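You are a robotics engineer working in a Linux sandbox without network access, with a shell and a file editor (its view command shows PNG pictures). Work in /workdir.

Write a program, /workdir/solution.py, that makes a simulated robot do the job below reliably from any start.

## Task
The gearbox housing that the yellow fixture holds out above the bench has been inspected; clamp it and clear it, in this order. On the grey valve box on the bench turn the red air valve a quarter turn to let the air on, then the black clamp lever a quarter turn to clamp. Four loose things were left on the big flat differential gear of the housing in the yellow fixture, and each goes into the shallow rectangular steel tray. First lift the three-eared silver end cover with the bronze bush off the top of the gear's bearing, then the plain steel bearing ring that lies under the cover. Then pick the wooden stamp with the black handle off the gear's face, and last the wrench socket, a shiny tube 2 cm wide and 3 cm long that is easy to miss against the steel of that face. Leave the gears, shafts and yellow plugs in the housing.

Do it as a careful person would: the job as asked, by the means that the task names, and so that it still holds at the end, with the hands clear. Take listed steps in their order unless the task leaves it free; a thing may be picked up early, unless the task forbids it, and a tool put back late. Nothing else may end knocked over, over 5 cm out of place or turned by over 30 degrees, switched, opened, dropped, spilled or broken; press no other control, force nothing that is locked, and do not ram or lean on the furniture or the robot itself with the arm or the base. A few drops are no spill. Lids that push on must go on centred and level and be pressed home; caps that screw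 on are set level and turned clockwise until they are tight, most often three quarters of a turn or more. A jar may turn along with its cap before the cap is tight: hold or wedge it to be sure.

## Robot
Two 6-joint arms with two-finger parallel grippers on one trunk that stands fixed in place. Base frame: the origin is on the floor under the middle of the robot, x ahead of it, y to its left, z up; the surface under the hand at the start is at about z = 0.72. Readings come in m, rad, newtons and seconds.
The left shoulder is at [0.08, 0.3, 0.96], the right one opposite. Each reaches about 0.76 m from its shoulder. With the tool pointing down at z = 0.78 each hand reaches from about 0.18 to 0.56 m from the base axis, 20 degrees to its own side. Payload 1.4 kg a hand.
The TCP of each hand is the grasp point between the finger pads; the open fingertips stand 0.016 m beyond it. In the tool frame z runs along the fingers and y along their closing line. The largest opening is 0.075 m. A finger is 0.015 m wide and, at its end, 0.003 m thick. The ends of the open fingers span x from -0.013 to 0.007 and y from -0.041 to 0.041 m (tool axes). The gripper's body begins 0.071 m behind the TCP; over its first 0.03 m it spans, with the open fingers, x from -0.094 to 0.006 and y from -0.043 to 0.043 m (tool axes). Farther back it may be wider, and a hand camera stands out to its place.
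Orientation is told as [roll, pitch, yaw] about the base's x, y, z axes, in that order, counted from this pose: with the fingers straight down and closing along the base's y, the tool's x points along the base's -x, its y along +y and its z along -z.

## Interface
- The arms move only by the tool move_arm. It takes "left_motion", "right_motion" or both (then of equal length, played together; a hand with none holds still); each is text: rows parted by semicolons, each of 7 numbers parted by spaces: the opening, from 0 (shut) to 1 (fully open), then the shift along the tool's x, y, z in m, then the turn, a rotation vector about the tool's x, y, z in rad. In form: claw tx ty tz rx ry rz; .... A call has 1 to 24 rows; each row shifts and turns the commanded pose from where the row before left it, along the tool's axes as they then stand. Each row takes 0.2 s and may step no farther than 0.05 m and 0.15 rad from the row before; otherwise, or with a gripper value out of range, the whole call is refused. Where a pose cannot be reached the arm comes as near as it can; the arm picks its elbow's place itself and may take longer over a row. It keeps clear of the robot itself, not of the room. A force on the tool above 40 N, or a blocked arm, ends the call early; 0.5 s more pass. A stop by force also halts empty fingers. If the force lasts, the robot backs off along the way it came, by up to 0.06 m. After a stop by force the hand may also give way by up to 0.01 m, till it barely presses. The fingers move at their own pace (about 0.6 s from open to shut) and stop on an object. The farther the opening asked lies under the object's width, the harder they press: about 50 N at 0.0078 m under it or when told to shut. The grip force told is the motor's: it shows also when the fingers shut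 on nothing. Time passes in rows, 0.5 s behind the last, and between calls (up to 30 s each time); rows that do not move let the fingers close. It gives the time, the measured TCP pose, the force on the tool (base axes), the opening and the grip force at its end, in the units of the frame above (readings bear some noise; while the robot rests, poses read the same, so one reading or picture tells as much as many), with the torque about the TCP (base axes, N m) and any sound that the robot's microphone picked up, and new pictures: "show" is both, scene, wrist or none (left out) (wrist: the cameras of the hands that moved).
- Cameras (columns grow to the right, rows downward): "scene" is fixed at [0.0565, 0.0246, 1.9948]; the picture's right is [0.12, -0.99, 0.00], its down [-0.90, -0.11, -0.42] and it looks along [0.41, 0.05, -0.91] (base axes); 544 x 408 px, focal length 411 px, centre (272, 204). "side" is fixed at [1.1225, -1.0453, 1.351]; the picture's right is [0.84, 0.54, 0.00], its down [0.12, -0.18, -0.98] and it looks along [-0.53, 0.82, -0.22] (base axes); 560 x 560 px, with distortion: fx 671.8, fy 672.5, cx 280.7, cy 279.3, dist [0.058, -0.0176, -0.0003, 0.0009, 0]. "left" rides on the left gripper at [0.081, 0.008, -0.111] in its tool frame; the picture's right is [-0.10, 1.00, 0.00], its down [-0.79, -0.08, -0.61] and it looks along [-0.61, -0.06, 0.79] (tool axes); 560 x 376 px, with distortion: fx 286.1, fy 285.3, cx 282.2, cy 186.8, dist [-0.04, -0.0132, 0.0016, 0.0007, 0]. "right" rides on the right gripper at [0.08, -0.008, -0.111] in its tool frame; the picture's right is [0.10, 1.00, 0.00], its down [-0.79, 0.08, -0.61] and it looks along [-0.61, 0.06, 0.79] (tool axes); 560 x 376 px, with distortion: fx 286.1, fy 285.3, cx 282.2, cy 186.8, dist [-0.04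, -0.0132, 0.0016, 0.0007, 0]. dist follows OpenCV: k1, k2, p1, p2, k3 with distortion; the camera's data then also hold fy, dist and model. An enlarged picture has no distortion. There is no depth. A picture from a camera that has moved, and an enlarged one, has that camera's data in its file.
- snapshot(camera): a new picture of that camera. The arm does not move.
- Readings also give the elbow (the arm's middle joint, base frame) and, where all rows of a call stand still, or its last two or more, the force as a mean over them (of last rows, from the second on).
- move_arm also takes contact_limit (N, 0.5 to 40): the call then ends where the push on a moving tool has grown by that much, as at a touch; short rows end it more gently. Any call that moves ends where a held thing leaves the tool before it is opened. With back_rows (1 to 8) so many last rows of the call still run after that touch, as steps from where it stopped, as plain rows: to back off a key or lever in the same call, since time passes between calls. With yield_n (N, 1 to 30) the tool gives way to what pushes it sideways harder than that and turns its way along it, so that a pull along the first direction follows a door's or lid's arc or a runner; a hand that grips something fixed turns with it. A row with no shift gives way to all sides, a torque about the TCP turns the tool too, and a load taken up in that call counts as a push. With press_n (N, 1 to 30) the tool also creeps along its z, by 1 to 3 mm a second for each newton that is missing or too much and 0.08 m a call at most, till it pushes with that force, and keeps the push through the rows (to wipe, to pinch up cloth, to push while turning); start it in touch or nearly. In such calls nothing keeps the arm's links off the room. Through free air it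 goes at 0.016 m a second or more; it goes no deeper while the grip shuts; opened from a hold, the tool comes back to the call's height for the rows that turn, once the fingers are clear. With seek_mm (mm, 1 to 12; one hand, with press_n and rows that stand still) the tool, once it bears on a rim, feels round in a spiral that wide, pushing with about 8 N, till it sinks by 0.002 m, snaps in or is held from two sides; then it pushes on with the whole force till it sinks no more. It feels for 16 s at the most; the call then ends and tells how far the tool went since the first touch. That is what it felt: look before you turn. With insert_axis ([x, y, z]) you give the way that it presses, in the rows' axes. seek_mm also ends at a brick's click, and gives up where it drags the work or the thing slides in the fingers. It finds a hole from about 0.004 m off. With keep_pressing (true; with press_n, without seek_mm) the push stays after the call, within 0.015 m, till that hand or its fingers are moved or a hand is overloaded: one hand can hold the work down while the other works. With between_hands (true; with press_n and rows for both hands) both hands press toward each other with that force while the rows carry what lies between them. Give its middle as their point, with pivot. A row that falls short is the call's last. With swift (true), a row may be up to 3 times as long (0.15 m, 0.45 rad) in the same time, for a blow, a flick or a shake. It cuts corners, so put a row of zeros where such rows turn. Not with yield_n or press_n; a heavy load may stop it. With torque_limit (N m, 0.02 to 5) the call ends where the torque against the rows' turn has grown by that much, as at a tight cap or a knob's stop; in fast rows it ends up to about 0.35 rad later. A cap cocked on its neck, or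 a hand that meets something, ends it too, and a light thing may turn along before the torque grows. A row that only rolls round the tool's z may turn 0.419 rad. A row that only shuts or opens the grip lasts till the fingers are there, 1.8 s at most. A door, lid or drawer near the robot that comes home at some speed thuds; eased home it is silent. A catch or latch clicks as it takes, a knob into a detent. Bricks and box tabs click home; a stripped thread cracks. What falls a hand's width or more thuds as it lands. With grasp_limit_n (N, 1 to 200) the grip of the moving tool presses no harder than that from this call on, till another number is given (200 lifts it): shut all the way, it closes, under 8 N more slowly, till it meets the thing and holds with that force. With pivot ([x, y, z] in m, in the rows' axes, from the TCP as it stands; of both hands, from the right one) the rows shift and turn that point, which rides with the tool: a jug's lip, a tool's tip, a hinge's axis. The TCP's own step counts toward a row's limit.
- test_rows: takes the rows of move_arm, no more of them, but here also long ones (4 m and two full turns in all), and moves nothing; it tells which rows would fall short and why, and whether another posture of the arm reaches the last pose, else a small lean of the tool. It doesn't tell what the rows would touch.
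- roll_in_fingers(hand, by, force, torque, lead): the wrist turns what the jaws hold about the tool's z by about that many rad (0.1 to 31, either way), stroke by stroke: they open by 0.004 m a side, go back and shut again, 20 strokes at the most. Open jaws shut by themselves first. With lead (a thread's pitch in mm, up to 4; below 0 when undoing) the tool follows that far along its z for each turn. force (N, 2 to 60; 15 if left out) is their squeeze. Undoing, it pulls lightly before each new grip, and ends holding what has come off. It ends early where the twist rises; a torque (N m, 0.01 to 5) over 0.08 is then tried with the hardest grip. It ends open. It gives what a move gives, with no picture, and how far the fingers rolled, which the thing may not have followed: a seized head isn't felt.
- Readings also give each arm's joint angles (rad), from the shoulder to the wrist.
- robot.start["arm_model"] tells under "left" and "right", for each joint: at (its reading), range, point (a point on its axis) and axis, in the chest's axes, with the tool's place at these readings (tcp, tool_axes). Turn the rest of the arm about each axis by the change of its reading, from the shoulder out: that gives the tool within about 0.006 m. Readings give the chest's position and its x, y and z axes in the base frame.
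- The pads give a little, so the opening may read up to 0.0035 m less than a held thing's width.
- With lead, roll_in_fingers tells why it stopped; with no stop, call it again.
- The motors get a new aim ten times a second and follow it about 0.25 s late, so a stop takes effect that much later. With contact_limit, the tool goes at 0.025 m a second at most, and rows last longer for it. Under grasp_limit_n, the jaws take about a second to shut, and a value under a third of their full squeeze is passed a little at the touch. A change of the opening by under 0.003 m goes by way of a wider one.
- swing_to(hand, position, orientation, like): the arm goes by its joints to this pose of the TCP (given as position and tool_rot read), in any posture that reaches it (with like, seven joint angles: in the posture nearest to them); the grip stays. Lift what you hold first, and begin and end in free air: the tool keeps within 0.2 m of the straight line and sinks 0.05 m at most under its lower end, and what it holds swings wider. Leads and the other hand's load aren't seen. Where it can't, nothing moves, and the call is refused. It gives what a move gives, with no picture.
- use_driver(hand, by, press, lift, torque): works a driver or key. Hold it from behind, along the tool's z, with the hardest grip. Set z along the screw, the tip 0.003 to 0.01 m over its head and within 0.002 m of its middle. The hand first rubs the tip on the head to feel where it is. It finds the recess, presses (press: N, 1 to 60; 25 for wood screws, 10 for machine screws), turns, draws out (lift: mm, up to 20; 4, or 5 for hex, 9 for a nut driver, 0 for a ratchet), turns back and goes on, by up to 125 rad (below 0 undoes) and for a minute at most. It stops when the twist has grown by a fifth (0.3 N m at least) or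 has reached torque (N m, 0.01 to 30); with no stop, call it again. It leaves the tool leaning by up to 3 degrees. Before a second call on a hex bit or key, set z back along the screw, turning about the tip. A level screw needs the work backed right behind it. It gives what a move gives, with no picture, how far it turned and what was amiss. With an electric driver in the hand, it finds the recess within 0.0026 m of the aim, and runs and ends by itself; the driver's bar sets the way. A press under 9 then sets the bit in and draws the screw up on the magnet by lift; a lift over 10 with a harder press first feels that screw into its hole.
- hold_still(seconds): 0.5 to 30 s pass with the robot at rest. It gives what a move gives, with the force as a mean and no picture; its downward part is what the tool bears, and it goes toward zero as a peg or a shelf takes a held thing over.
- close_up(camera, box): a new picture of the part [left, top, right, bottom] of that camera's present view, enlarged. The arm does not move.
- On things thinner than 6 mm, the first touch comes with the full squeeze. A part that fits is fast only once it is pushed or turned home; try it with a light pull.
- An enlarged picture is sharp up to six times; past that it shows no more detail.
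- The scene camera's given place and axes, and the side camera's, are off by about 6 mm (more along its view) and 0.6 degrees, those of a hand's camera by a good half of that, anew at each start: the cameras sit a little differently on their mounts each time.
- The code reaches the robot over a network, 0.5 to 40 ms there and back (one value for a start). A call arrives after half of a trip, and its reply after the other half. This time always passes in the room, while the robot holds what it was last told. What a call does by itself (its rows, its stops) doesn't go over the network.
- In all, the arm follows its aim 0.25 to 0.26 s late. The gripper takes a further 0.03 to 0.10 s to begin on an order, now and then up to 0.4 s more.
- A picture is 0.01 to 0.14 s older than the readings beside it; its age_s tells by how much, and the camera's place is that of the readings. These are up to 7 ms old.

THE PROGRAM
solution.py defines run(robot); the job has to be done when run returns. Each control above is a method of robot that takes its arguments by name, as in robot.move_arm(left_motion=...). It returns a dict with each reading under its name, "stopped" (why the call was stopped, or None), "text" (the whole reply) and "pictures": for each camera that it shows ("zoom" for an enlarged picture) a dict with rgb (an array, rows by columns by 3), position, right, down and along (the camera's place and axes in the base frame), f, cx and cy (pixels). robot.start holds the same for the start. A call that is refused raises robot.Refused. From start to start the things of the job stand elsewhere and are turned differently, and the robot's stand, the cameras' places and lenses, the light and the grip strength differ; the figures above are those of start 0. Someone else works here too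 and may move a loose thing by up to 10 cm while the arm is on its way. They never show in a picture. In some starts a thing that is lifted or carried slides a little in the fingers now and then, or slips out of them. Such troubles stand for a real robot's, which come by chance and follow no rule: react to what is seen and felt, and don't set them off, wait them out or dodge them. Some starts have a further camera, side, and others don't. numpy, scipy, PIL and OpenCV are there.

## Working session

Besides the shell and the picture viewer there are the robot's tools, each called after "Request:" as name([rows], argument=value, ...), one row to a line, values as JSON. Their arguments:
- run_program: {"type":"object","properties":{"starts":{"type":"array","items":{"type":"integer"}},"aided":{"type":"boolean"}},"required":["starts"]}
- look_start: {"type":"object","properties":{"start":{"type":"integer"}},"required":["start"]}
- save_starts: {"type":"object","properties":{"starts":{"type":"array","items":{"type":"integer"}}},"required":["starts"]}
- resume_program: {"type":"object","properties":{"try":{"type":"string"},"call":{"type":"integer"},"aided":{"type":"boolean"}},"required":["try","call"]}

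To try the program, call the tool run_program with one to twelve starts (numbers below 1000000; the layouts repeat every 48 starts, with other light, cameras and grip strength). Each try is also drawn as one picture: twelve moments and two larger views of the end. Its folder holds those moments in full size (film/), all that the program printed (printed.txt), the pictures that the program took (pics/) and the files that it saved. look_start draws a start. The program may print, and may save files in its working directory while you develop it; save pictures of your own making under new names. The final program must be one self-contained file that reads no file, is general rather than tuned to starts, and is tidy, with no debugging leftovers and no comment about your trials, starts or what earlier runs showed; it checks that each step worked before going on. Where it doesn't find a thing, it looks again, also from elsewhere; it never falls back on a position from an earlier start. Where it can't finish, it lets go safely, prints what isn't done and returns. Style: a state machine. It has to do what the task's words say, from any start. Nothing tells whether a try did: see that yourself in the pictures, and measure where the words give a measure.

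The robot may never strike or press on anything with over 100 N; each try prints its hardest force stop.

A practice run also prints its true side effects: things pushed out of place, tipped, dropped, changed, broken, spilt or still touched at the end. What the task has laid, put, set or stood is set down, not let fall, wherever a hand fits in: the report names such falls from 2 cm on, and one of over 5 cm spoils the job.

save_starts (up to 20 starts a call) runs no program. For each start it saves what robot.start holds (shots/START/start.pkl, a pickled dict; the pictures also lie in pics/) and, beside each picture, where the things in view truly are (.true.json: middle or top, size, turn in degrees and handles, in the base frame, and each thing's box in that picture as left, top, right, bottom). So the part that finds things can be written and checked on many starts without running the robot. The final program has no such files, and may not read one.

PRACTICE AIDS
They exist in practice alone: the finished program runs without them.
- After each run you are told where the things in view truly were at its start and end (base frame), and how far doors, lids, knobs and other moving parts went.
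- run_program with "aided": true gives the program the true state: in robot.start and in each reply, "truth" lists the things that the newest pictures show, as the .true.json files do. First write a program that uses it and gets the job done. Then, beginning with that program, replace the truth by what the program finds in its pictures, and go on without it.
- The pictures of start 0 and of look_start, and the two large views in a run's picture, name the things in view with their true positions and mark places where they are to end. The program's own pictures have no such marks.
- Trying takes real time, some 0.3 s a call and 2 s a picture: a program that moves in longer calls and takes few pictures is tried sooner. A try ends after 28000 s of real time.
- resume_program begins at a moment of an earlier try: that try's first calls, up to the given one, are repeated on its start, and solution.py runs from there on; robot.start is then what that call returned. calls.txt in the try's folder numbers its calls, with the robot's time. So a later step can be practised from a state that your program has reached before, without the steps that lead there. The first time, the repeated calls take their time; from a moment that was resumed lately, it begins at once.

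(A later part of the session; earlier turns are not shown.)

```bash
cd /workdir; cat src/30_vision.py src/40_arm.py
```

```text
# ---------------------------------------------------------------- pictures and model fitting

class View:
    """A picture without distortion, and the pinhole camera that took it."""

    def __init__(self, picture):
        self.eye = np.array(picture['position'], float)
        self.axes = squared(np.stack([picture[k] for k in ('right', 'down', 'along')], 1))
        self.f = float(picture['f'])
        self.centre = np.array([picture['cx'], picture['cy']]) - 0.5
        self.rgb = np.ascontiguousarray(picture['rgb'])
        self.size = np.array(self.rgb.shape[1::-1])
        if picture.get('dist') is not None:
            ideal = np.array([[self.f, 0, self.centre[0]], [0, self.f, self.centre[1]], [0, 0, 1]])
            real = ideal.copy()
            real[1, 1] = picture.get('fy', self.f)
            maps = cv2.initUndistortRectifyMap(real, np.array(picture['dist'], float), None, ideal,
                                               tuple(self.size), cv2.CV_32FC1)
            self.rgb = cv2.remap(self.rgb, *maps, cv2.INTER_CUBIC, borderMode=cv2.BORDER_REPLICATE)
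        self.tone = np.log(self.rgb.astype(np.float32) + 15)
        self.tone -= np.median(self.tone - self.tone.mean(2, keepdims=True), axis=(0, 1)) + np.median(self.tone)
        self.maps = {}

    def placed(self, pose):
        view = copy.copy(self)
        view.eye, view.axes = pose
        return view

    def pixels(self, points):
        local = (points - self.eye) @ self.axes
        return self.centre + self.f * local[..., :2] / np.maximum(local[..., 2:], 1e-3)

    def on_plane(self, pixels, z):
        rays = np.concatenate([(pixels - self.centre) / self.f, np.ones_like(pixels[..., :1])], -1) @ self.axes.T
        return self.eye + rays * (z - self.eye[2]) / rays[..., 2:]

    def shows(self, points, border=2):
        pixels = self.pixels(points)
        return ((pixels > border) & (pixels < self.size - 1 - border)).all(-1)

    def edge_map(self, blur):
        """Edge strength, evened out over the picture, as a vector at twice the edge's angle."""
        if blur not in self.maps:
            tone = cv2.GaussianBlur(self.tone, (0, 0), 1.0)
            du, dv = cv2.Sobel(tone, -1, 1, 0) / 8, cv2.Sobel(tone, -1, 0, 1) / 8
            power = (du * du + dv * dv).mean(2)
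            scale = cv2.GaussianBlur(power, (0, 0), 2.5) + 0.5 * power + 0.012 ** 2
            field = np.dstack([(dv * dv - du * du).mean(2) / scale, (-2 * du * dv).mean(2) / scale])
            self.maps[blur] = cv2.GaussianBlur(field, (0, 0), blur) if blur else field
        return self.maps[blur]

    def tint_map(self, tint):
        """From 0 to 1: how much each pixel has that colour."""
        if tint not in self.maps:
            red, green, blue = cv2.split(cv2.GaussianBlur(self.tone, (0, 0), 0.7))
            self.maps[tint] = {
                'tan': np.exp(-((red - green - 0.19) / 0.12) ** 2 - ((green - blue - 0.42) / 0.24) ** 2),
                'red': np.clip((red - green - np.abs(green - blue) - 0.15) / 0.3, 0, 1),
                'black': np.clip((-np.maximum(red, blue) - 0.15) / 0.5, 0, 1)}[tint]
        return self.maps[tint]


class Sketch:
    """What a view would show of some things, to be scored for many trial moves of them at once."""

    def __init__(self, view, things, others=(), border=4, most=600):
        pairs, tints, spots = map(np.concatenate, zip(*(thing.sketch(view, 3.0) for thing in things)))
        free = view.shows(pairs[:, 0], border)
        for thing in (*things, *others):
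            free[free] = ~thing.hides(pairs[free, 0], view.eye)
        kept = np.nonzero(free)[0][::free.sum() // most + 1]
        self.view, self.pairs = view, pairs[kept]
        self.spots = {tint: spots[kept][tints[kept] == tint] for tint in sorted(set(tints[kept]) - {None})}

    def scores(self, turns, shifts, blur=0):
        """Edge and tint scores when the things' points p go to turn @ p + shift."""
        view = self.view
        matrices = np.float32(view.axes.T @ turns)
        offsets = np.float32((shifts - view.eye) @ view.axes)[..., None]

        def project(points):
            local = matrices @ np.float32(points.T) + offsets
            scale = np.float32(view.f) / np.maximum(local[:, 2], 1e-3)
            return local[:, 0] * scale + np.float32(view.centre[0]), local[:, 1] * scale + np.float32(view.centre[1])

        if not len(self.pairs):
            return np.zeros((2, len(turns)))
        (u, v), (du, dv) = project(self.pairs[:, 0]), project(self.pairs[:, 1])
        du, dv = du - u, dv - v
        field = cv2.remap(view.edge_map(blur), u, v, cv2.INTER_LINEAR)
        edges = (field[..., 0] * (du * du - dv * dv) + field[..., 1] * 2 * du * dv) / (du * du + dv * dv + 1e-9)
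        tints = [cv2.remap(view.tint_map(tint), *project(spots), cv2.INTER_LINEAR).mean(1)
                 for tint, spots in self.spots.items()]
        return np.array([edges.mean(1), np.mean(tints, axis=0) if tints else np.zeros(len(turns))])


class Fit:
    """The rigid move of sketched things that their views bear out best, found by differential evolution.

    The move is a shift and a turn about the pivot, within about `spread` (x, y, z in m, then rad)."""

    def __init__(self, sketches, pivot, spread, samples=2000, pull=0.02, allowed=None):
        self.sketches, self.pivot, self.spread = sketches, np.array(pivot, float), np.array(spread, float)
        self.pull, self.allowed = pull, allowed
        random = np.random.default_rng(0)
        pool = random.uniform(-1, 1, (samples, 6))
        merits = np.concatenate([self.merits(part, 2.5) for part in np.array_split(pool, samples // 500 + 1)])
        size = 120 if samples > 1000 else 50
        pool = pool[np.argsort(-merits)[:size]]
        for blur, rounds, leaders in ((2.5, 12, size // 2), (1.2, 12, size // 4), (0, 22, size // 10)):
            merits = self.merits(pool, blur)
            for _ in range(rounds):
                leader = pool[random.choice(np.argsort(-merits)[:leaders], size)]
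                stride = random.uniform(0.2, 0.9, (size, 1))
                near = np.argsort(np.linalg.norm((leader[:, None] - pool) * (self.spread > 0), axis=2), axis=1)
                a, b = pool[near[np.arange(size), random.integers(0, size // 4, (2, size))]]
                trials = leader + stride * (a - b) + random.normal(0, 0.004 * (blur + 0.3), (size, 6))
                gains = self.merits(trials, blur)
                better = gains > merits
                pool[better], merits[better] = trials[better], gains[better]
        best = pool[merits.argmax()][None]
        (self.turn,), (self.shift,) = self.moves(best)
        self.edges, self.tint = np.mean([s.scores(*self.moves(best))[:, 0] for s in sketches], axis=0)

    def moves(self, trials):
        turns = Rotation.from_rotvec(trials[:, 3:] * self.spread[3:]).as_matrix()
        return turns, self.pivot - turns @ self.pivot + trials[:, :3] * self.spread[:3]

    def merits(self, trials, blur):
        edges, tints = np.mean([s.scores(*self.moves(trials), blur) for s in self.sketches], axis=0)
        merits = edges + (0.05 + 0.1 * blur) * tints - self.pull * (trials ** 2 * (self.spread > 0)).sum(1)
        if self.allowed:
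            merits -= ~self.allowed(self.pivot + trials[:, :3] * self.spread[:3])
        return merits

    def carried(self, thing):
        return Thing(thing.shape, self.turn @ thing.at + self.shift, thing.yaw + bearing(self.turn[:, 0]))

    def undone(self, pose):
        """A camera's or hand's pose, moved the other way, so that the things may stay where they are."""
        return Pose(self.shift, self.turn).inward(pose)


def seek(views, things, reach, swing=0.0, others=(), samples=2000, allowed=None):
    """The things, slid together by up to reach (m) and turned by up to swing (deg) to fit the views, and the fit."""
    for narrow in (False, True):
        spread = np.r_[np.broadcast_to(reach, 2), 0, 0, 0, math.radians(swing)]
        if narrow:
            spread = np.minimum(spread, [0.004, 0.004, 0, 0, 0, 0.08])
        sketches = [Sketch(view, things, others, *((4, 600) if narrow else (-999, 150))) for view in views]
        fit = Fit(sketches, things[0].at, spread, 500 if narrow else samples, 0.005, allowed)
        things = [fit.carried(thing) for thing in things]
    return things, fit


def blobs(view, tint, z):
    """Where the patches of a tint lie, if they are at height z; the largest first."""
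    _, _, stats, middles = cv2.connectedComponentsWithStats(np.uint8(view.tint_map(tint) > 0.5))
    areas = stats[1:, cv2.CC_STAT_AREA]
    return [view.on_plane(middles[1 + k], z) for k in np.argsort(-areas)[:8] if areas[k] >= 8]


# ---------------------------------------------------------------- the arms

class Trouble(Exception):
    """A step did not work out."""


class Chain:
    """The joints of one arm, to tell beforehand which poses it reaches."""

    def __init__(self, start, side):
        model = start['arm_model'][side]
        chest, origin = np.array(start['chest axes'], float).T, np.array(start['chest position'], float)
        free = [k for k, (low, high) in enumerate(model['range']) if high > low]
        self.at = np.array(model['at'])[free]
        self.low, self.high = np.array(model['range'])[free].T + [[0.04], [-0.04]]
        self.low[2] = 0.3  # a stretched elbow leaves no room for corrections
        self.points = np.array(model['point'])[free] @ chest.T + origin
        self.axes = np.array(model['axis'])[free] @ chest.T
        self.tool = Pose(chest @ model['tcp'] + origin, squared(chest @ np.array(model['tool_axes']).T))
        self.shoulder = self.points[1]

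    def forward(self, angles):
        turn, shift, points, axes = np.eye(3), np.zeros(3), [], []
        for point, axis, change in zip(self.points, self.axes, angles - self.at):
            points.append(turn @ point + shift)
            axes.append(turn @ axis)
            joint = rot(axis * change)
            turn, shift = turn @ joint, turn @ (point - joint @ point) + shift
        return Pose(turn @ self.tool.at + shift, turn @ self.tool.axes), np.array(points), np.array(axes)

    def reaches(self, pose):
        angles = self.at
        for _ in range(30):
            tool, points, axes = self.forward(angles)
            miss = np.r_[pose.at - tool.at, 0.2 * cv2.Rodrigues(pose.axes @ tool.axes.T)[0].ravel()]
            if np.linalg.norm(miss) < 5e-4:
                return True
            jacobian = np.vstack([np.cross(axes, tool.at - points).T, 0.2 * axes.T])
            step = jacobian.T @ np.linalg.solve(jacobian @ jacobian.T + 1e-5 * np.eye(6), miss)
            angles = np.clip(angles + step / max(1, np.abs(step).max() / 0.4), self.low, self.high)
        return False


class Hand:
    """One arm. Its poses are true ones: the readings plus an error that the hand's camera measures."""

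    def __init__(self, robot, side):
        self.robot, self.side, self.reply = robot, side, robot.start
        self.outward = 1 if side == 'left' else -1
        self.chain = Chain(robot.start, side)
        self.home = self.command = self.reading()
        self.claw, self.lag = 1.0, np.zeros(6)
        self.offset, self.twist = np.zeros(3), np.eye(3)
        self.site, self.errors = None, {}
        self.mount = self.find_mount(View(robot.start['pictures'][side]))

    def find_mount(self, view):
        """Where the camera sits on the hand, from its picture of the open fingers."""
        view = view.placed(self.reading().inward(Pose(view.eye, view.axes)))
        fit = Fit([Sketch(view, [Thing(OPEN_FINGERS, np.zeros(3))])], view.eye, [0.013] * 3 + [0.012] * 3, 3000)
        return fit.undone(Pose(view.eye, view.axes)) if fit.edges > 0.35 else Pose(view.eye, view.axes)

    def reading(self):
        turn = Rotation.from_euler('xyz', self.reply[self.side + '_tool_rot']).as_matrix()
        return Pose(np.array(self.reply[self.side + '_position'], float), turn @ TOOL_DOWN)

    def pose(self):
        reading = self.reading()
        return Pose(reading.at + self.offset, reading.axes @ self.twist)

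    def as_read(self, pose):
        return Pose(pose.at - self.offset, pose.axes @ self.twist.T)

    def width(self):
        return self.reply[self.side + '_grip_width']

    def force(self):
        return np.array(self.reply[self.side + '_contact_force'])

    def reaches(self, *poses):
        return all(self.chain.reaches(self.as_read(pose)) for pose in poses)

    def heading_to(self, point):
        return bearing(point - self.chain.shoulder)

    def steepest(self, at, heading, dips):
        """The pose at a point with the first of the dips that the arm can take."""
        poses = [Pose(at, attitude(heading, dip)) for dip in dips]
        return next((pose for pose in poses if self.reaches(pose)), poses[-1])

    def work_at(self, site):
        """Take up the error last measured at a site; it differs from site to site."""
        self.site = site
        self.offset, self.twist = self.errors.get(site, (np.zeros(3), np.eye(3)))

    def send(self, rows, **options):
        text = '; '.join(' '.join('%.5f' % value for value in (self.claw, *row)) for row in rows)
        self.reply = self.robot.move_arm(**{self.side + '_motion': text}, **options)
        if self.reply['stopped']:
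            self.command, self.lag = self.reading(), np.zeros(6)
            raise Trouble('the %s arm was stopped: %s' % (self.side, self.reply['stopped']))

    def follow(self, goals, pace):
        """Straight through the goals at up to pace metres a row, starting and ending gently."""
        knots = [self.command] + [Pose(pose.at + self.lag[:3], rot(self.lag[3:]) @ pose.axes)
                                  for pose in map(self.as_read, goals)]
        turns = [rotvec(a.axes.T @ b.axes) for a, b in zip(knots, knots[1:])]
        run = np.cumsum([0] + [max(np.linalg.norm(b.at - a.at), np.linalg.norm(turn) / 3, 1e-6)
                               for a, b, turn in zip(knots, knots[1:], turns)])
        count = math.ceil(run[-1] / pace) + 1
        strides = np.minimum(np.minimum(np.arange(count), np.arange(count)[::-1]) + 1, 2)
        rows = []
        for place in np.interp(np.cumsum(strides) / strides.sum() * run[-1], run, np.arange(len(knots))):
            k = min(int(place), len(turns) - 1)
            pose = Pose(knots[k].at + (place - k) * (knots[k + 1].at - knots[k].at),
                        knots[k].axes @ rot((place - k) * turns[k]))
            step, self.command = self.command.inward(pose), pose
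            rows.append(np.r_[step.at, rotvec(step.axes)])
        for part in np.array_split(rows, math.ceil(len(rows) / 24)):
            self.send(part)

    def travel(self, *goals):
        self.lag = np.zeros(6)
        self.follow(goals, 0.035)

    def creep(self, *goals):
        self.follow(goals, 0.008)

    def settle(self, goal, within=0.001, tries=6, lead=0.02):
        """Lead the command past the goal until the soft, sticky joints have truly got there."""
        for _ in range(tries):
            pose = self.pose()
            miss = np.r_[goal.at - pose.at, rotvec(goal.axes @ pose.axes.T)]
            if np.linalg.norm(miss[:3]) < within:
                break
            self.lag = np.clip(self.lag + miss, *np.outer([-1, 1], [lead] * 3 + [0.06] * 3))
            self.creep(goal)
        return np.linalg.norm(goal.at - self.pose().at)

    def open_to(self, width, **options):
        self.claw = min(width / FULL_OPENING, 1.0)
        self.send(np.zeros((3, 6)), **options)

    def look(self):
        picture = self.robot.snapshot(camera=self.side)['pictures'][self.side]
        return View(picture).placed(self.pose().outward(self.mount))

    def register(self, things, shift, turn):
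        """Look at known things and correct the hand's error, by up to shift (m) and turn (deg). Gives the view."""
        view, pose = self.look(), self.pose()
        wide = turn > 5
        for spread, samples, border, most in (((shift, turn), 30000 if wide else 4000, -50 if wide else -5, 200),
                                              ((shift / 3, turn / 4), 1000, 4, 600)):
            fit = Fit([Sketch(view, things, (), border, most)], pose.point([0, 0, -0.1]),
                      np.repeat([spread[0], math.radians(spread[1])], 3), samples)
            pose = fit.undone(pose)
            view = view.placed(pose.outward(self.mount))
        if fit.edges < 0.17:
            raise Trouble('the %s hand does not recognise what is before it' % self.side)
        self.offset, self.twist = pose.at - self.reading().at, self.reading().axes.T @ pose.axes
        self.errors[self.site] = self.offset, self.twist
        return view

    def outline(self, opening):
        """Balls (centres in the tool's axes, radii) that stand for the fingers, the body and the camera."""
        balls = [(x, side * (opening * 500 + y), z, 1.5)
                 for z, upper, thick in FINGER_SECTIONS for side in (1, -1)
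                 for x, y in ((3.5, 1.5), (3.5, thick - 1.5), (upper / 2, thick - 1.5), (upper + 1.5, 1.5))]
        balls += [(x, y, z, 6) for x in (0, -45, -88) for y in (-50, -25, 0, 25, 50) for z in (-72, -100)]
        balls += [(-40, 0, z, 40) for z in (-140, -180, -220)]
        balls += [(x, 8 * self.outward, -115, radius) for x, radius in ((20, 9), (38, 9), (56, 9), (81, 15))]
        balls = np.array(balls) / 1000.0
        return balls[:, :3], balls[:, 3]

    def clearance(self, at, axes, opening, obstacles):
        """The least gap between the hand and the obstacles, for one tool position or many."""
        centres, radii = self.outline(opening)
        points = np.asarray(at)[..., None, :] + centres @ axes.T
        return np.min([(thing.distance(points) - radii).min(-1) for thing in obstacles], axis=0)
```

```bash
cd /workdir; cat src/50_job.py; cat dev/debug.py
```

```text
# ---------------------------------------------------------------- the job

class Part:
    """A loose thing to be cleared, and how to hold it: all lengths in metres."""

    def __init__(self, name, shape, hold, opening, width, radius, corner):
        self.name, self.shape = name, shape
        self.hold = hold        # height above its foot at which the fingers cross its axis
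        self.opening = opening  # of the jaws as they come in
        self.width = width      # of the jaws when they hold it
        self.radius = radius    # of the room it needs in the tray
        self.corner = corner    # of the tray that it goes to
        self.thing = None       # where it stands now
        self.done = False


class Job:
    """A state machine: each state does one step, checks it, and returns the next state."""

    def __init__(self, robot):
        self.robot = robot
        self.hands = [Hand(robot, 'left'), Hand(robot, 'right')]
        self.scene = View(robot.start['pictures']['scene'])
        self.cover = Part('end cover', COVER, 0.0165, 0.069, 0.054, 0.047, (1, 1))
        self.ring = Part('bearing ring', RING, 0.009, 0.075, 0.067, 0.035, (-1, -1))
        self.stamp = Part('stamp', STAMP, 0.052, 0.050, 0.024, 0.028, (1, -1))
        self.socket = Part('socket', SOCKET, 0.020, 0.042, 0.021, 0.012, (-1, 1))
        self.parts = [self.cover, self.ring, self.stamp, self.socket]
        self.turned = []
        self.gear = self.box = self.tray = self.levers = None
        self.hand = self.turner = self.picker = self.grip = self.corners = None

    # ---- looking

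    def overview(self):
        self.scene = View(self.robot.snapshot(camera='scene')['pictures']['scene'])
        return self.scene

    def close_up(self, point, radius):
        half = radius * self.scene.f / np.linalg.norm(point - self.scene.eye) * self.scene.size / self.scene.size[1]
        corner = np.clip(self.scene.pixels(point) - half, 0, self.scene.size - 2 * half)
        box = [int(value) for value in (*corner, *(corner + 2 * half))]
        return View(self.robot.close_up(camera='scene', box=box)['pictures']['zoom'])

    def find_box(self):
        found = []
        for blob in blobs(self.scene, 'red', BENCH_Z + BOX_HEIGHT + 0.025):
            box = Thing(VALVE_BOX, blob - UP * 0.025)
            things = [box, Thing(lever('red'), box.at, -90), Thing(lever('black'), box.world(BLACK_PIVOT))]
            found.append(seek([self.scene], things, 0.035, 100, samples=5000))
        things, fit = max(found, key=lambda pair: pair[1].edges, default=(None, None))
        if not found or fit.edges < 0.3:
            raise Trouble('the valve box is not in sight')
        (self.box, *self.levers), _ = seek([self.close_up(things[0].world([0.02, -0.09, 0]), 0.16)], things, 0.008, 8)

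    def find_gear(self):
        at = np.array([0.6, 0.0, FACE_Z])
        things = [Thing(GEAR, at), Thing(RING, at + UP * SEAT), Thing(COVER, at + UP * (SEAT + 0.016))]
        (gear, ring, cover), fit = seek([self.scene], things, (0.3, 0.6), samples=40000)
        if fit.edges < 0.2:
            raise Trouble('the gear is not in sight')
        view = self.close_up(gear.at, 0.17)
        things = [Thing(GEAR + HOUSING, gear.at, self.box.yaw), ring, cover]
        (self.gear, self.ring.thing, self.cover.thing), _ = seek([view], things, 0.006, 20, samples=4000)

    def find_tray(self):
        """Near where it was seen last, or else anywhere on the bench."""
        searches = [(self.tray, 0.12, 20000)] if self.tray else []
        for guess, reach, samples in searches + [(Thing(TRAY, [0.42, 0, BENCH_Z]), (0.3, 0.6), 100000)]:
            (tray,), fit = seek([self.scene], [guess], reach, 90, samples=samples)
            if fit.edges > 0.3:
                return self.move_tray(tray)
        raise Trouble('the tray is not in sight')

    def move_tray(self, tray):
        """What lies in the tray has gone along with it."""
        if self.tray:
            tray.yaw = self.tray.yaw + wrap(2 * (tray.yaw - self.tray.yaw)) / 2
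            for part in self.parts:
                if part.done:
                    part.thing = Thing(part.shape, tray.world(self.tray.local(part.thing.at)),
                                       part.thing.yaw + tray.yaw - self.tray.yaw)
        self.tray = tray

    def on_gear(self, but=None):
        return [self.gear] + [p.thing for p in self.parts if p.thing and not p.done and p is not but]

    def find_on_gear(self, part, views):
        """The cover and the ring on the bearing, the others anywhere on the face."""
        if part in (self.cover, self.ring):
            (part.thing,), fit = seek(views, [part.thing], 0.008, 0, self.on_gear(part))
            return fit.edges

        def on_face(points):
            return np.abs(np.linalg.norm(points - self.gear.at, axis=1) - 0.078) < 0.018

        (thing,), _ = seek(views, [Thing(part.shape, self.gear.at)], 0.096, 90 * (part is self.stamp),
                           samples=30000, allowed=on_face)
        (part.thing,), fit = seek(views, [thing], 0.004, 10 * (part is self.stamp), self.on_gear(part))
        return fit.edges

    # ---- ways

    def part(self):
        return next((part for part in self.parts if not part.done), None)

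    def before_gear(self, z):
        """A pose in the free column of air between the robot and the housing."""
        heading = self.picker.heading_to(self.gear.at)
        at = self.gear.at - level(heading) * np.interp(z, [1.15, 1.27], [0.26, 0.23])
        dip = np.interp(z, [0.93, 1.27], [60, 30])
        return self.picker.steepest(np.r_[at[:2], z], heading, dip + np.array([0, -4, 6, -8, 12, -12, -16]))

    def above_tray(self):
        heading = self.picker.heading_to(self.tray.at)
        return self.picker.steepest(self.tray.at - level(heading) * 0.02 + UP * 0.15, heading, (62, 56, 70, 50, 78, 44))

    def plan_grip(self, part):
        """The reachable way to hold a part that leaves the most room round the fingers and the camera."""
        hand, middle = self.picker, part.thing.at + UP * part.hold
        straight, plans = hand.heading_to(middle), []
        for swing, dip in itertools.product(range(-60, 61, 4), range(0, 46, 3)):
            pose = Pose(middle, attitude(straight + swing, dip)).moved(back=SHORT)
            way = np.array([pose.moved(back).at for back in (0, 0.015, 0.03, 0.05)])
            gap = hand.clearance(way, pose.axes, part.opening, self.on_gear(part)).min()
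            plans.append((min(gap, 0.012) + 1e-4 * dip - 5e-5 * abs(swing), gap, pose))
        for _, gap, pose in sorted(plans, key=lambda plan: -plan[0]):
            if gap > -0.002 and hand.reaches(pose.moved(up=0.008), pose.moved(back=0.05, up=0.015)):
                return pose
        raise Trouble('there is no room to take the %s' % part.name)

    def plan_place(self, part):
        """The reachable pose, towards the part's corner of the tray, that leaves room round the part and the hand."""
        hand, tray = self.picker, self.tray
        straight = hand.heading_to(tray.at)
        if self.corners is None:
            self.corners = np.sign(level(straight) @ spin(tray.yaw))[:2]
        laid = [Thing(TRAY_WALLS, tray.at, tray.yaw)] + [p.thing for p in self.parts if p.done]
        obstacles = laid + [self.box, *self.levers, SHOULDERS]
        spots = np.array([(x, y, TRAY_FLOOR) for x in np.arange(-0.06, 0.061, 0.006)
                          for y in np.arange(-0.08, 0.081, 0.008)])
        room = np.min([thing.distance(tray.world(spots) + UP * 0.005) for thing in laid], axis=0) - part.radius
        merits = np.minimum(room, 0.012) + 0.06 * spots[:, :2] @ (self.corners * part.corner)
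        best = np.argsort(-merits)[:25]
        plans = []
        for swing, dip in itertools.product(range(-45, 46, 15), range(36, 85, 4)):
            axes = attitude(straight + swing, dip)
            centres, radii = hand.outline(part.opening)
            hang = -((centres + [0, 0, -SHORT]) @ axes[2] - radii)
            height = max(part.hold, hang[:-4].max())
            if height - hang[-4:].max() > 0.003:
                places = tray.world(spots[best]) + UP * height - axes[:, 2] * SHORT
                gaps = hand.clearance(places, axes, part.opening, obstacles)
                plans += [(merit + min(gap, 0.008) - 2e-4 * dip - 3e-5 * abs(swing), Pose(at, axes))
                          for merit, gap, at in zip(merits[best], gaps, places)]
        for _, pose in sorted(plans, key=lambda plan: -plan[0])[:800]:
            if hand.reaches(pose, pose.moved(up=0.06)):
                return pose
        raise Trouble('the tray is out of reach')

    def holding(self, part):
        return abs(self.picker.width() - part.width) < 0.007

    # ---- states

    def survey(self):
        self.find_box()
        self.find_gear()
        self.find_tray()
        self.turner, self.picker = (min(self.hands, key=lambda hand: np.linalg.norm(hand.chain.shoulder - at))
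                                    for at in (self.box.world(BLACK_PIVOT / 2), self.gear.at))
        return self.turn_lever

    def above_levers(self):
        middle = self.box.world(BLACK_PIVOT / 2)
        heading = self.turner.heading_to(middle)
        return self.turner.steepest(middle - level(heading) * 0.08 + UP * 0.115, heading, (62, 58, 54, 50, 46, 42))

    def turn_lever(self):
        """Push the next lever round to its stop with the shut fingers: the red one to the back, the black one right."""
        hand = self.hand = self.turner
        index = len(self.turned)
        name, sense, stop = (('red air valve', 1, 0), ('black clamp lever', -1, -90))[index]
        if hand.site != 'levers':
            hand.work_at('levers')
            hand.open_to(0.0)
            hand.travel(self.above_levers())
            hand.register([self.box, *self.levers], 0.035, 10)
        handle = self.levers[index]
        home = Thing(handle.shape, handle.at, self.box.yaw + stop)
        heading = hand.heading_to(handle.at)
        axes = hand.steepest(handle.at + level(heading) * 0.05 + UP * 0.05, heading, (66, 62, 58, 54, 50, 46)).axes
        angles = handle.yaw + sense * np.arange(-60, sense * wrap(home.yaw - handle.yaw) + 10, 2)
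        arc = np.array([handle.at + level(angle) * 0.046 + UP * 0.009 - axes[:, 2] * 0.013 for angle in angles])
        first = max(np.argmax(hand.clearance(arc, axes, 0.0, [handle]) < 0.010) - 1, 0)
        last = first + np.argmax(hand.clearance(arc[first:], axes, 0.0, [home]) < 0.0) + 3
        way = [Pose(at, axes) for at in arc[first:last + 1]]
        hand.travel(way[0].moved(up=0.05))
        hand.settle(way[0].moved(up=0.05), 0.002, 3)
        hand.creep(way[0])
        for goal in way[::-7][::-1]:
            hand.creep(goal)
            hand.settle(goal, 0.003 if goal is way[-1] else 0.008, 5, 0.055)
        hand.lag /= 2
        hand.creep(way[-min(len(way), 8)])
        hand.travel(way[-min(len(way), 8)].moved(up=0.06), self.above_levers())
        view = hand.register([self.box], 0.008, 2)
        (self.levers[index],), fit = seek([view], [home], 0.0, 100)
        if fit.tint < 0.3 or abs(wrap(self.levers[index].yaw - home.yaw)) > 4:
            raise Trouble('the %s has not reached its stop' % name)
        self.turned.append(name)
        return self.turn_lever if len(self.turned) < 2 else self.leave_levers

    def leave_levers(self):
        hand = self.turner
        heading = hand.outward * 50
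        hand.work_at(None)
        hand.claw = 1.0
        if hand is not self.picker:
            hand.travel(Pose(hand.chain.shoulder + level(heading) * 0.3 + UP * 0.02, attitude(heading, 80)))
        return self.view_gear

    def view_gear(self):
        """Rise before the housing and find the parts that are still on the gear."""
        hand = self.hand = self.picker
        part, known = self.part(), 'gear' in hand.errors
        low = [self.before_gear(z) for z in (0.95, 1.1) if hand.pose().at[2] < z + 0.03]
        hand.work_at('gear')
        hand.claw = part.opening / FULL_OPENING
        hand.travel(*low, self.before_gear(1.27))
        self.overview()
        above = self.close_up(self.gear.at, 0.13)
        for other in (self.cover, self.ring, self.stamp):
            if not other.done:
                self.find_on_gear(other, [above])
        view = hand.register(self.on_gear(self.socket), *((0.008, 2) if known else (0.03, 11)))
        self.find_on_gear(self.socket, [above, view])
        self.errors_far = hand.errors['gear']
        return self.approach

    def aim(self, part, axes, shift, turn):
        """The grip pose after a new look at the gear and at the part on it."""
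        view = self.picker.register(self.on_gear(), shift, turn)
        (part.thing,), fit = seek([view], [part.thing], 0.003, 3 * (part is self.stamp), self.on_gear(part), 500)
        if fit.edges < 0.15:
            raise Trouble('the %s is not where it was' % part.name)
        return Pose(part.thing.at + UP * part.hold, axes).moved(back=SHORT)

    def approach(self):
        hand, part = self.picker, self.part()
        grip = self.plan_grip(part)
        hand.travel(grip.moved(back=0.09, up=0.02))
        hand.creep(grip.moved(back=0.05, up=0.008))
        hand.settle(grip.moved(back=0.05, up=0.008), 0.002, 3)
        grip = self.aim(part, grip.axes, 0.008, 2.5)
        hand.creep(grip.moved(back=0.028, up=0.003))
        hand.settle(grip.moved(back=0.028, up=0.003))
        self.grip = self.aim(part, grip.axes, 0.004, 1)
        return self.take

    def take(self):
        hand, part = self.picker, self.part()
        hand.settle(self.grip.moved(back=0.022, up=0.002))
        hand.creep(self.grip)
        hand.settle(self.grip, 0.0012, 3)
        hand.open_to(0.0)
        if not self.holding(part):
            raise Trouble('the fingers did not get the %s' % part.name)
        hand.creep(self.grip.moved(up=0.014), self.grip.moved(back=0.03, up=0.024))
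        hand.travel(self.grip.moved(back=0.11, up=0.025), self.before_gear(1.24))
        return self.carry

    def carry(self):
        hand, part = self.picker, self.part()
        known = 'tray' in hand.errors
        hand.work_at('tray')
        hand.travel(self.before_gear(1.1), self.before_gear(0.95))
        self.overview()
        self.find_tray()
        hand.travel(self.above_tray())
        hand.register([self.tray, self.box, *self.levers], *((0.012, 3) if known else (0.035, 10)))
        if not self.holding(part):
            raise Trouble('the %s has left the fingers' % part.name)
        return self.lay_down

    def lay_down(self):
        hand, part = self.picker, self.part()
        place = self.plan_place(part)
        hand.travel(place.moved(up=0.065))
        hand.settle(place.moved(up=0.065), 0.002, 3)
        hand.register([self.tray, self.box, *self.levers], 0.012, 3)
        hand.creep(place.moved(up=0.045))
        hand.settle(place.moved(up=0.045), 0.002, 3)
        hand.creep(place.moved(up=-0.002))
        hand.open_to(part.opening)
        hand.creep(place.moved(back=0.01, up=0.035))
        hand.travel(place.moved(back=0.03, up=0.09), self.above_tray())
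        middle = place.point([0, 0, SHORT])
        turned = bearing(place.axes[:, 2]) - bearing(self.grip.axes[:, 2])
        guess = Thing(part.shape, np.r_[middle[:2], BENCH_Z + TRAY_FLOOR], part.thing.yaw + turned)
        view = hand.register([self.tray, self.box, *self.levers], 0.012, 3)
        (part.thing,), fit = seek([view], [guess], 0.03, 30 * (part is self.stamp))
        part.done = True
        return self.view_gear if self.part() else self.withdraw

    def withdraw(self):
        self.picker.work_at(None)
        self.picker.claw = 1.0
        self.picker.travel(self.before_gear(0.95))

    def run(self):
        state = self.survey
        while state:
            state = state()


def run(robot):
    Job(robot).run()


# ================================================================ development logging
import time as _time, traceback as _tb
np.set_printoptions(suppress=True, linewidth=220, precision=1)
_S = {'n': 0, 'truth': {}, 't0': _time.time(), 'job': None, 'sim': 0}
_NAMES = {id(COVER): 'bearing end cover', id(RING): 'bearing outer ring', id(STAMP): 'inspection stamp', id(SOCKET): 'socket', id(TRAY): 'steel drip tray'}

def _log(*a):
    with open('log.txt', 'a') as f: print('[%5.1f]' % _S['sim'], *a, file=f)
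    if a[0] in ('TROUBLE', '  STOP') or a[0].startswith('END'): print('[%5.1f]' % _S['sim'], *[str(x)[:150] for x in a])

def _save(view, things, tag, others=()):
    _S['n'] += 1
    s = 2 if view.size[0] == 560 else 1.5
    im = cv2.resize(view.rgb, None, fx=s, fy=s, interpolation=cv2.INTER_CUBIC)
    for u, v in np.rint((view.pixels(Sketch(view, things, others, 0, 3000).pairs[:, 0]) + .5) * s - .5).astype(int):
        im[v, max(u - 1, 0):u + 1] = (255, 0, 0)
    if view.size[0] == 560: im = im[::-1, ::-1].copy()
    cv2.putText(im, '%d %s' % (_S['n'], tag), (6, im.shape[0] - 8), 0, 0.7, (255, 255, 0), 2)
    cv2.imwrite('d%03d.jpg' % _S['n'], im[..., ::-1])
    return _S['n']

_fit = Fit.__init__
def _f(self, *a, **k):
    _fit(self, *a, **k); _S['fit'] = self
Fit.__init__ = _f

_seek = seek
def seek(views, things, *a, **k):
    out, fit = _seek(views, things, *a, **k)
    name = _NAMES.get(id(things[0].shape), 'other%d' % len(things[0].shape))
    n = [_save(v, out, name) for v in views if v.size[0] == 560 or v.f > 600]
    _log('  seek', name, n, 'at', out[0].at[:2] * 1000, 'yaw %.0f' % out[0].yaw, 'moved', (out[0].at - things[0].at)[:2] * 1000, 'e %.2f t %.2f' % (fit.edges, fit.tint))
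    return out, fit

_reg = Hand.register
def _r(self, things, *a, **k):
    before = self.offset.copy()
    try:
        view = _reg(self, things, *a, **k)
    finally:
        f = _S['fit']; v = f.sketches[0].view
        n = _save(v.placed(f.undone(Pose(v.eye, v.axes))), things, 'reg %s %.2f' % (self.site, f.edges))
        _log('  register', self.site, n, a, 'e %.2f' % f.edges, 'offset', self.offset * 1000, 'change', (self.offset - before) * 1000, 'twist', np.degrees(rotvec(self.twist)))
    return view
Hand.register = _r

_settle = Hand.settle
def _s(self, goal, *a, **k):
    _S['trace'] = [((goal.at - self.pose().at) * 1000).round().astype(int).tolist()]
    out = _settle(self, goal, *a, **k)
    _log('  settle', goal.at * 1000, 'n', len(_S['trace']) - 1, _S['trace'][0], '->', (goal.at - self.pose().at) * 1000, 'lag', self.lag[:3] * 1000, 'F', self.force())
    return out
Hand.settle = _s

_send = Hand.send
def _se(self, rows, **k):
    try: _send(self, rows, **k)
    finally:
        _S['sim'] = self.reply['time_s']; _S.setdefault('trace', []).append(0)
        if self.reply.get('sound') or self.reply.get('sounds'): _log('  SOUND', self.reply.get('sound'), self.reply.get('sounds'))
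        if self.reply['stopped']: _log('  STOP', self.reply['text'][:900])
        if not np.any(rows): _log('  jaws', self.claw, self.width(), 'F', self.force())
Hand.send = _se

class _Robot:
    def __init__(self, r): self._r = r
    def __getattr__(self, k):
        f = getattr(self._r, k)
        if k not in ('snapshot', 'close_up'): return f
        def g(**kw):
            out = f(**kw)
            for t in out.get('truth') or []:
                if t['name'] in list(_NAMES.values()) + ['red air valve', 'black clamp lever']:
                    c = np.array(t['centre']); old = _S['truth'].get(t['name'])
                    if old is None or np.linalg.norm(c - old) > 0.0015:
                        _log('    TRUTH', t['name'], c * 1000, t.get('yaw'), t.get('foot_top_z')); _S['truth'][t['name']] = c
            return out
        return g

def _wrap(name):
    f = getattr(Job, name)
    def g(self, *a):
        if not name.startswith('plan'): _log('STATE', name, getattr(self.part(), 'name', ''), 'real %.0f' % (_time.time() - _S['t0']))
        try: out = f(self, *a)
        except Trouble as e:
            _log('TROUBLE', e); raise
        if name.startswith('plan') and isinstance(out, Pose):
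            obs = self.on_gear(a[0]) if name == 'plan_grip' else [Thing(TRAY_WALLS, self.tray.at, self.tray.yaw), self.box, SHOULDERS] + [p.thing for p in self.parts if p.done]
            _log('  ' + name, out.at * 1000, 'heading %.0f dip %.0f' % (bearing(out.axes[:, 2]), -math.degrees(math.asin(out.axes[2, 2]))), 'gap %.1f' % (1000 * self.picker.clearance(out.at, out.axes, a[0].opening, obs)), 'local', self.tray.local(out.at) * 1000 if name == 'plan_place' else '')
        return out
    g.__name__ = name
    setattr(Job, name, g)
import inspect as _inspect
for _n, _m in list(vars(Job).items()):
    if _n.startswith('plan') or _n in ('survey', 'turn_lever', 'leave_levers', 'view_gear', 'approach', 'take', 'carry', 'lay_down', 'withdraw', 'recover', 'search', 'check_tray', 'fetch', 'give_up', 'check_lever', 'view_tray'): _wrap(_n)

_run = run
def run(robot):
    try: _run(_Robot(robot))
    except Trouble: pass
    except Exception: print(_tb.format_exc())
    _log('END real %.0f' % (_time.time() - _S['t0']))
```

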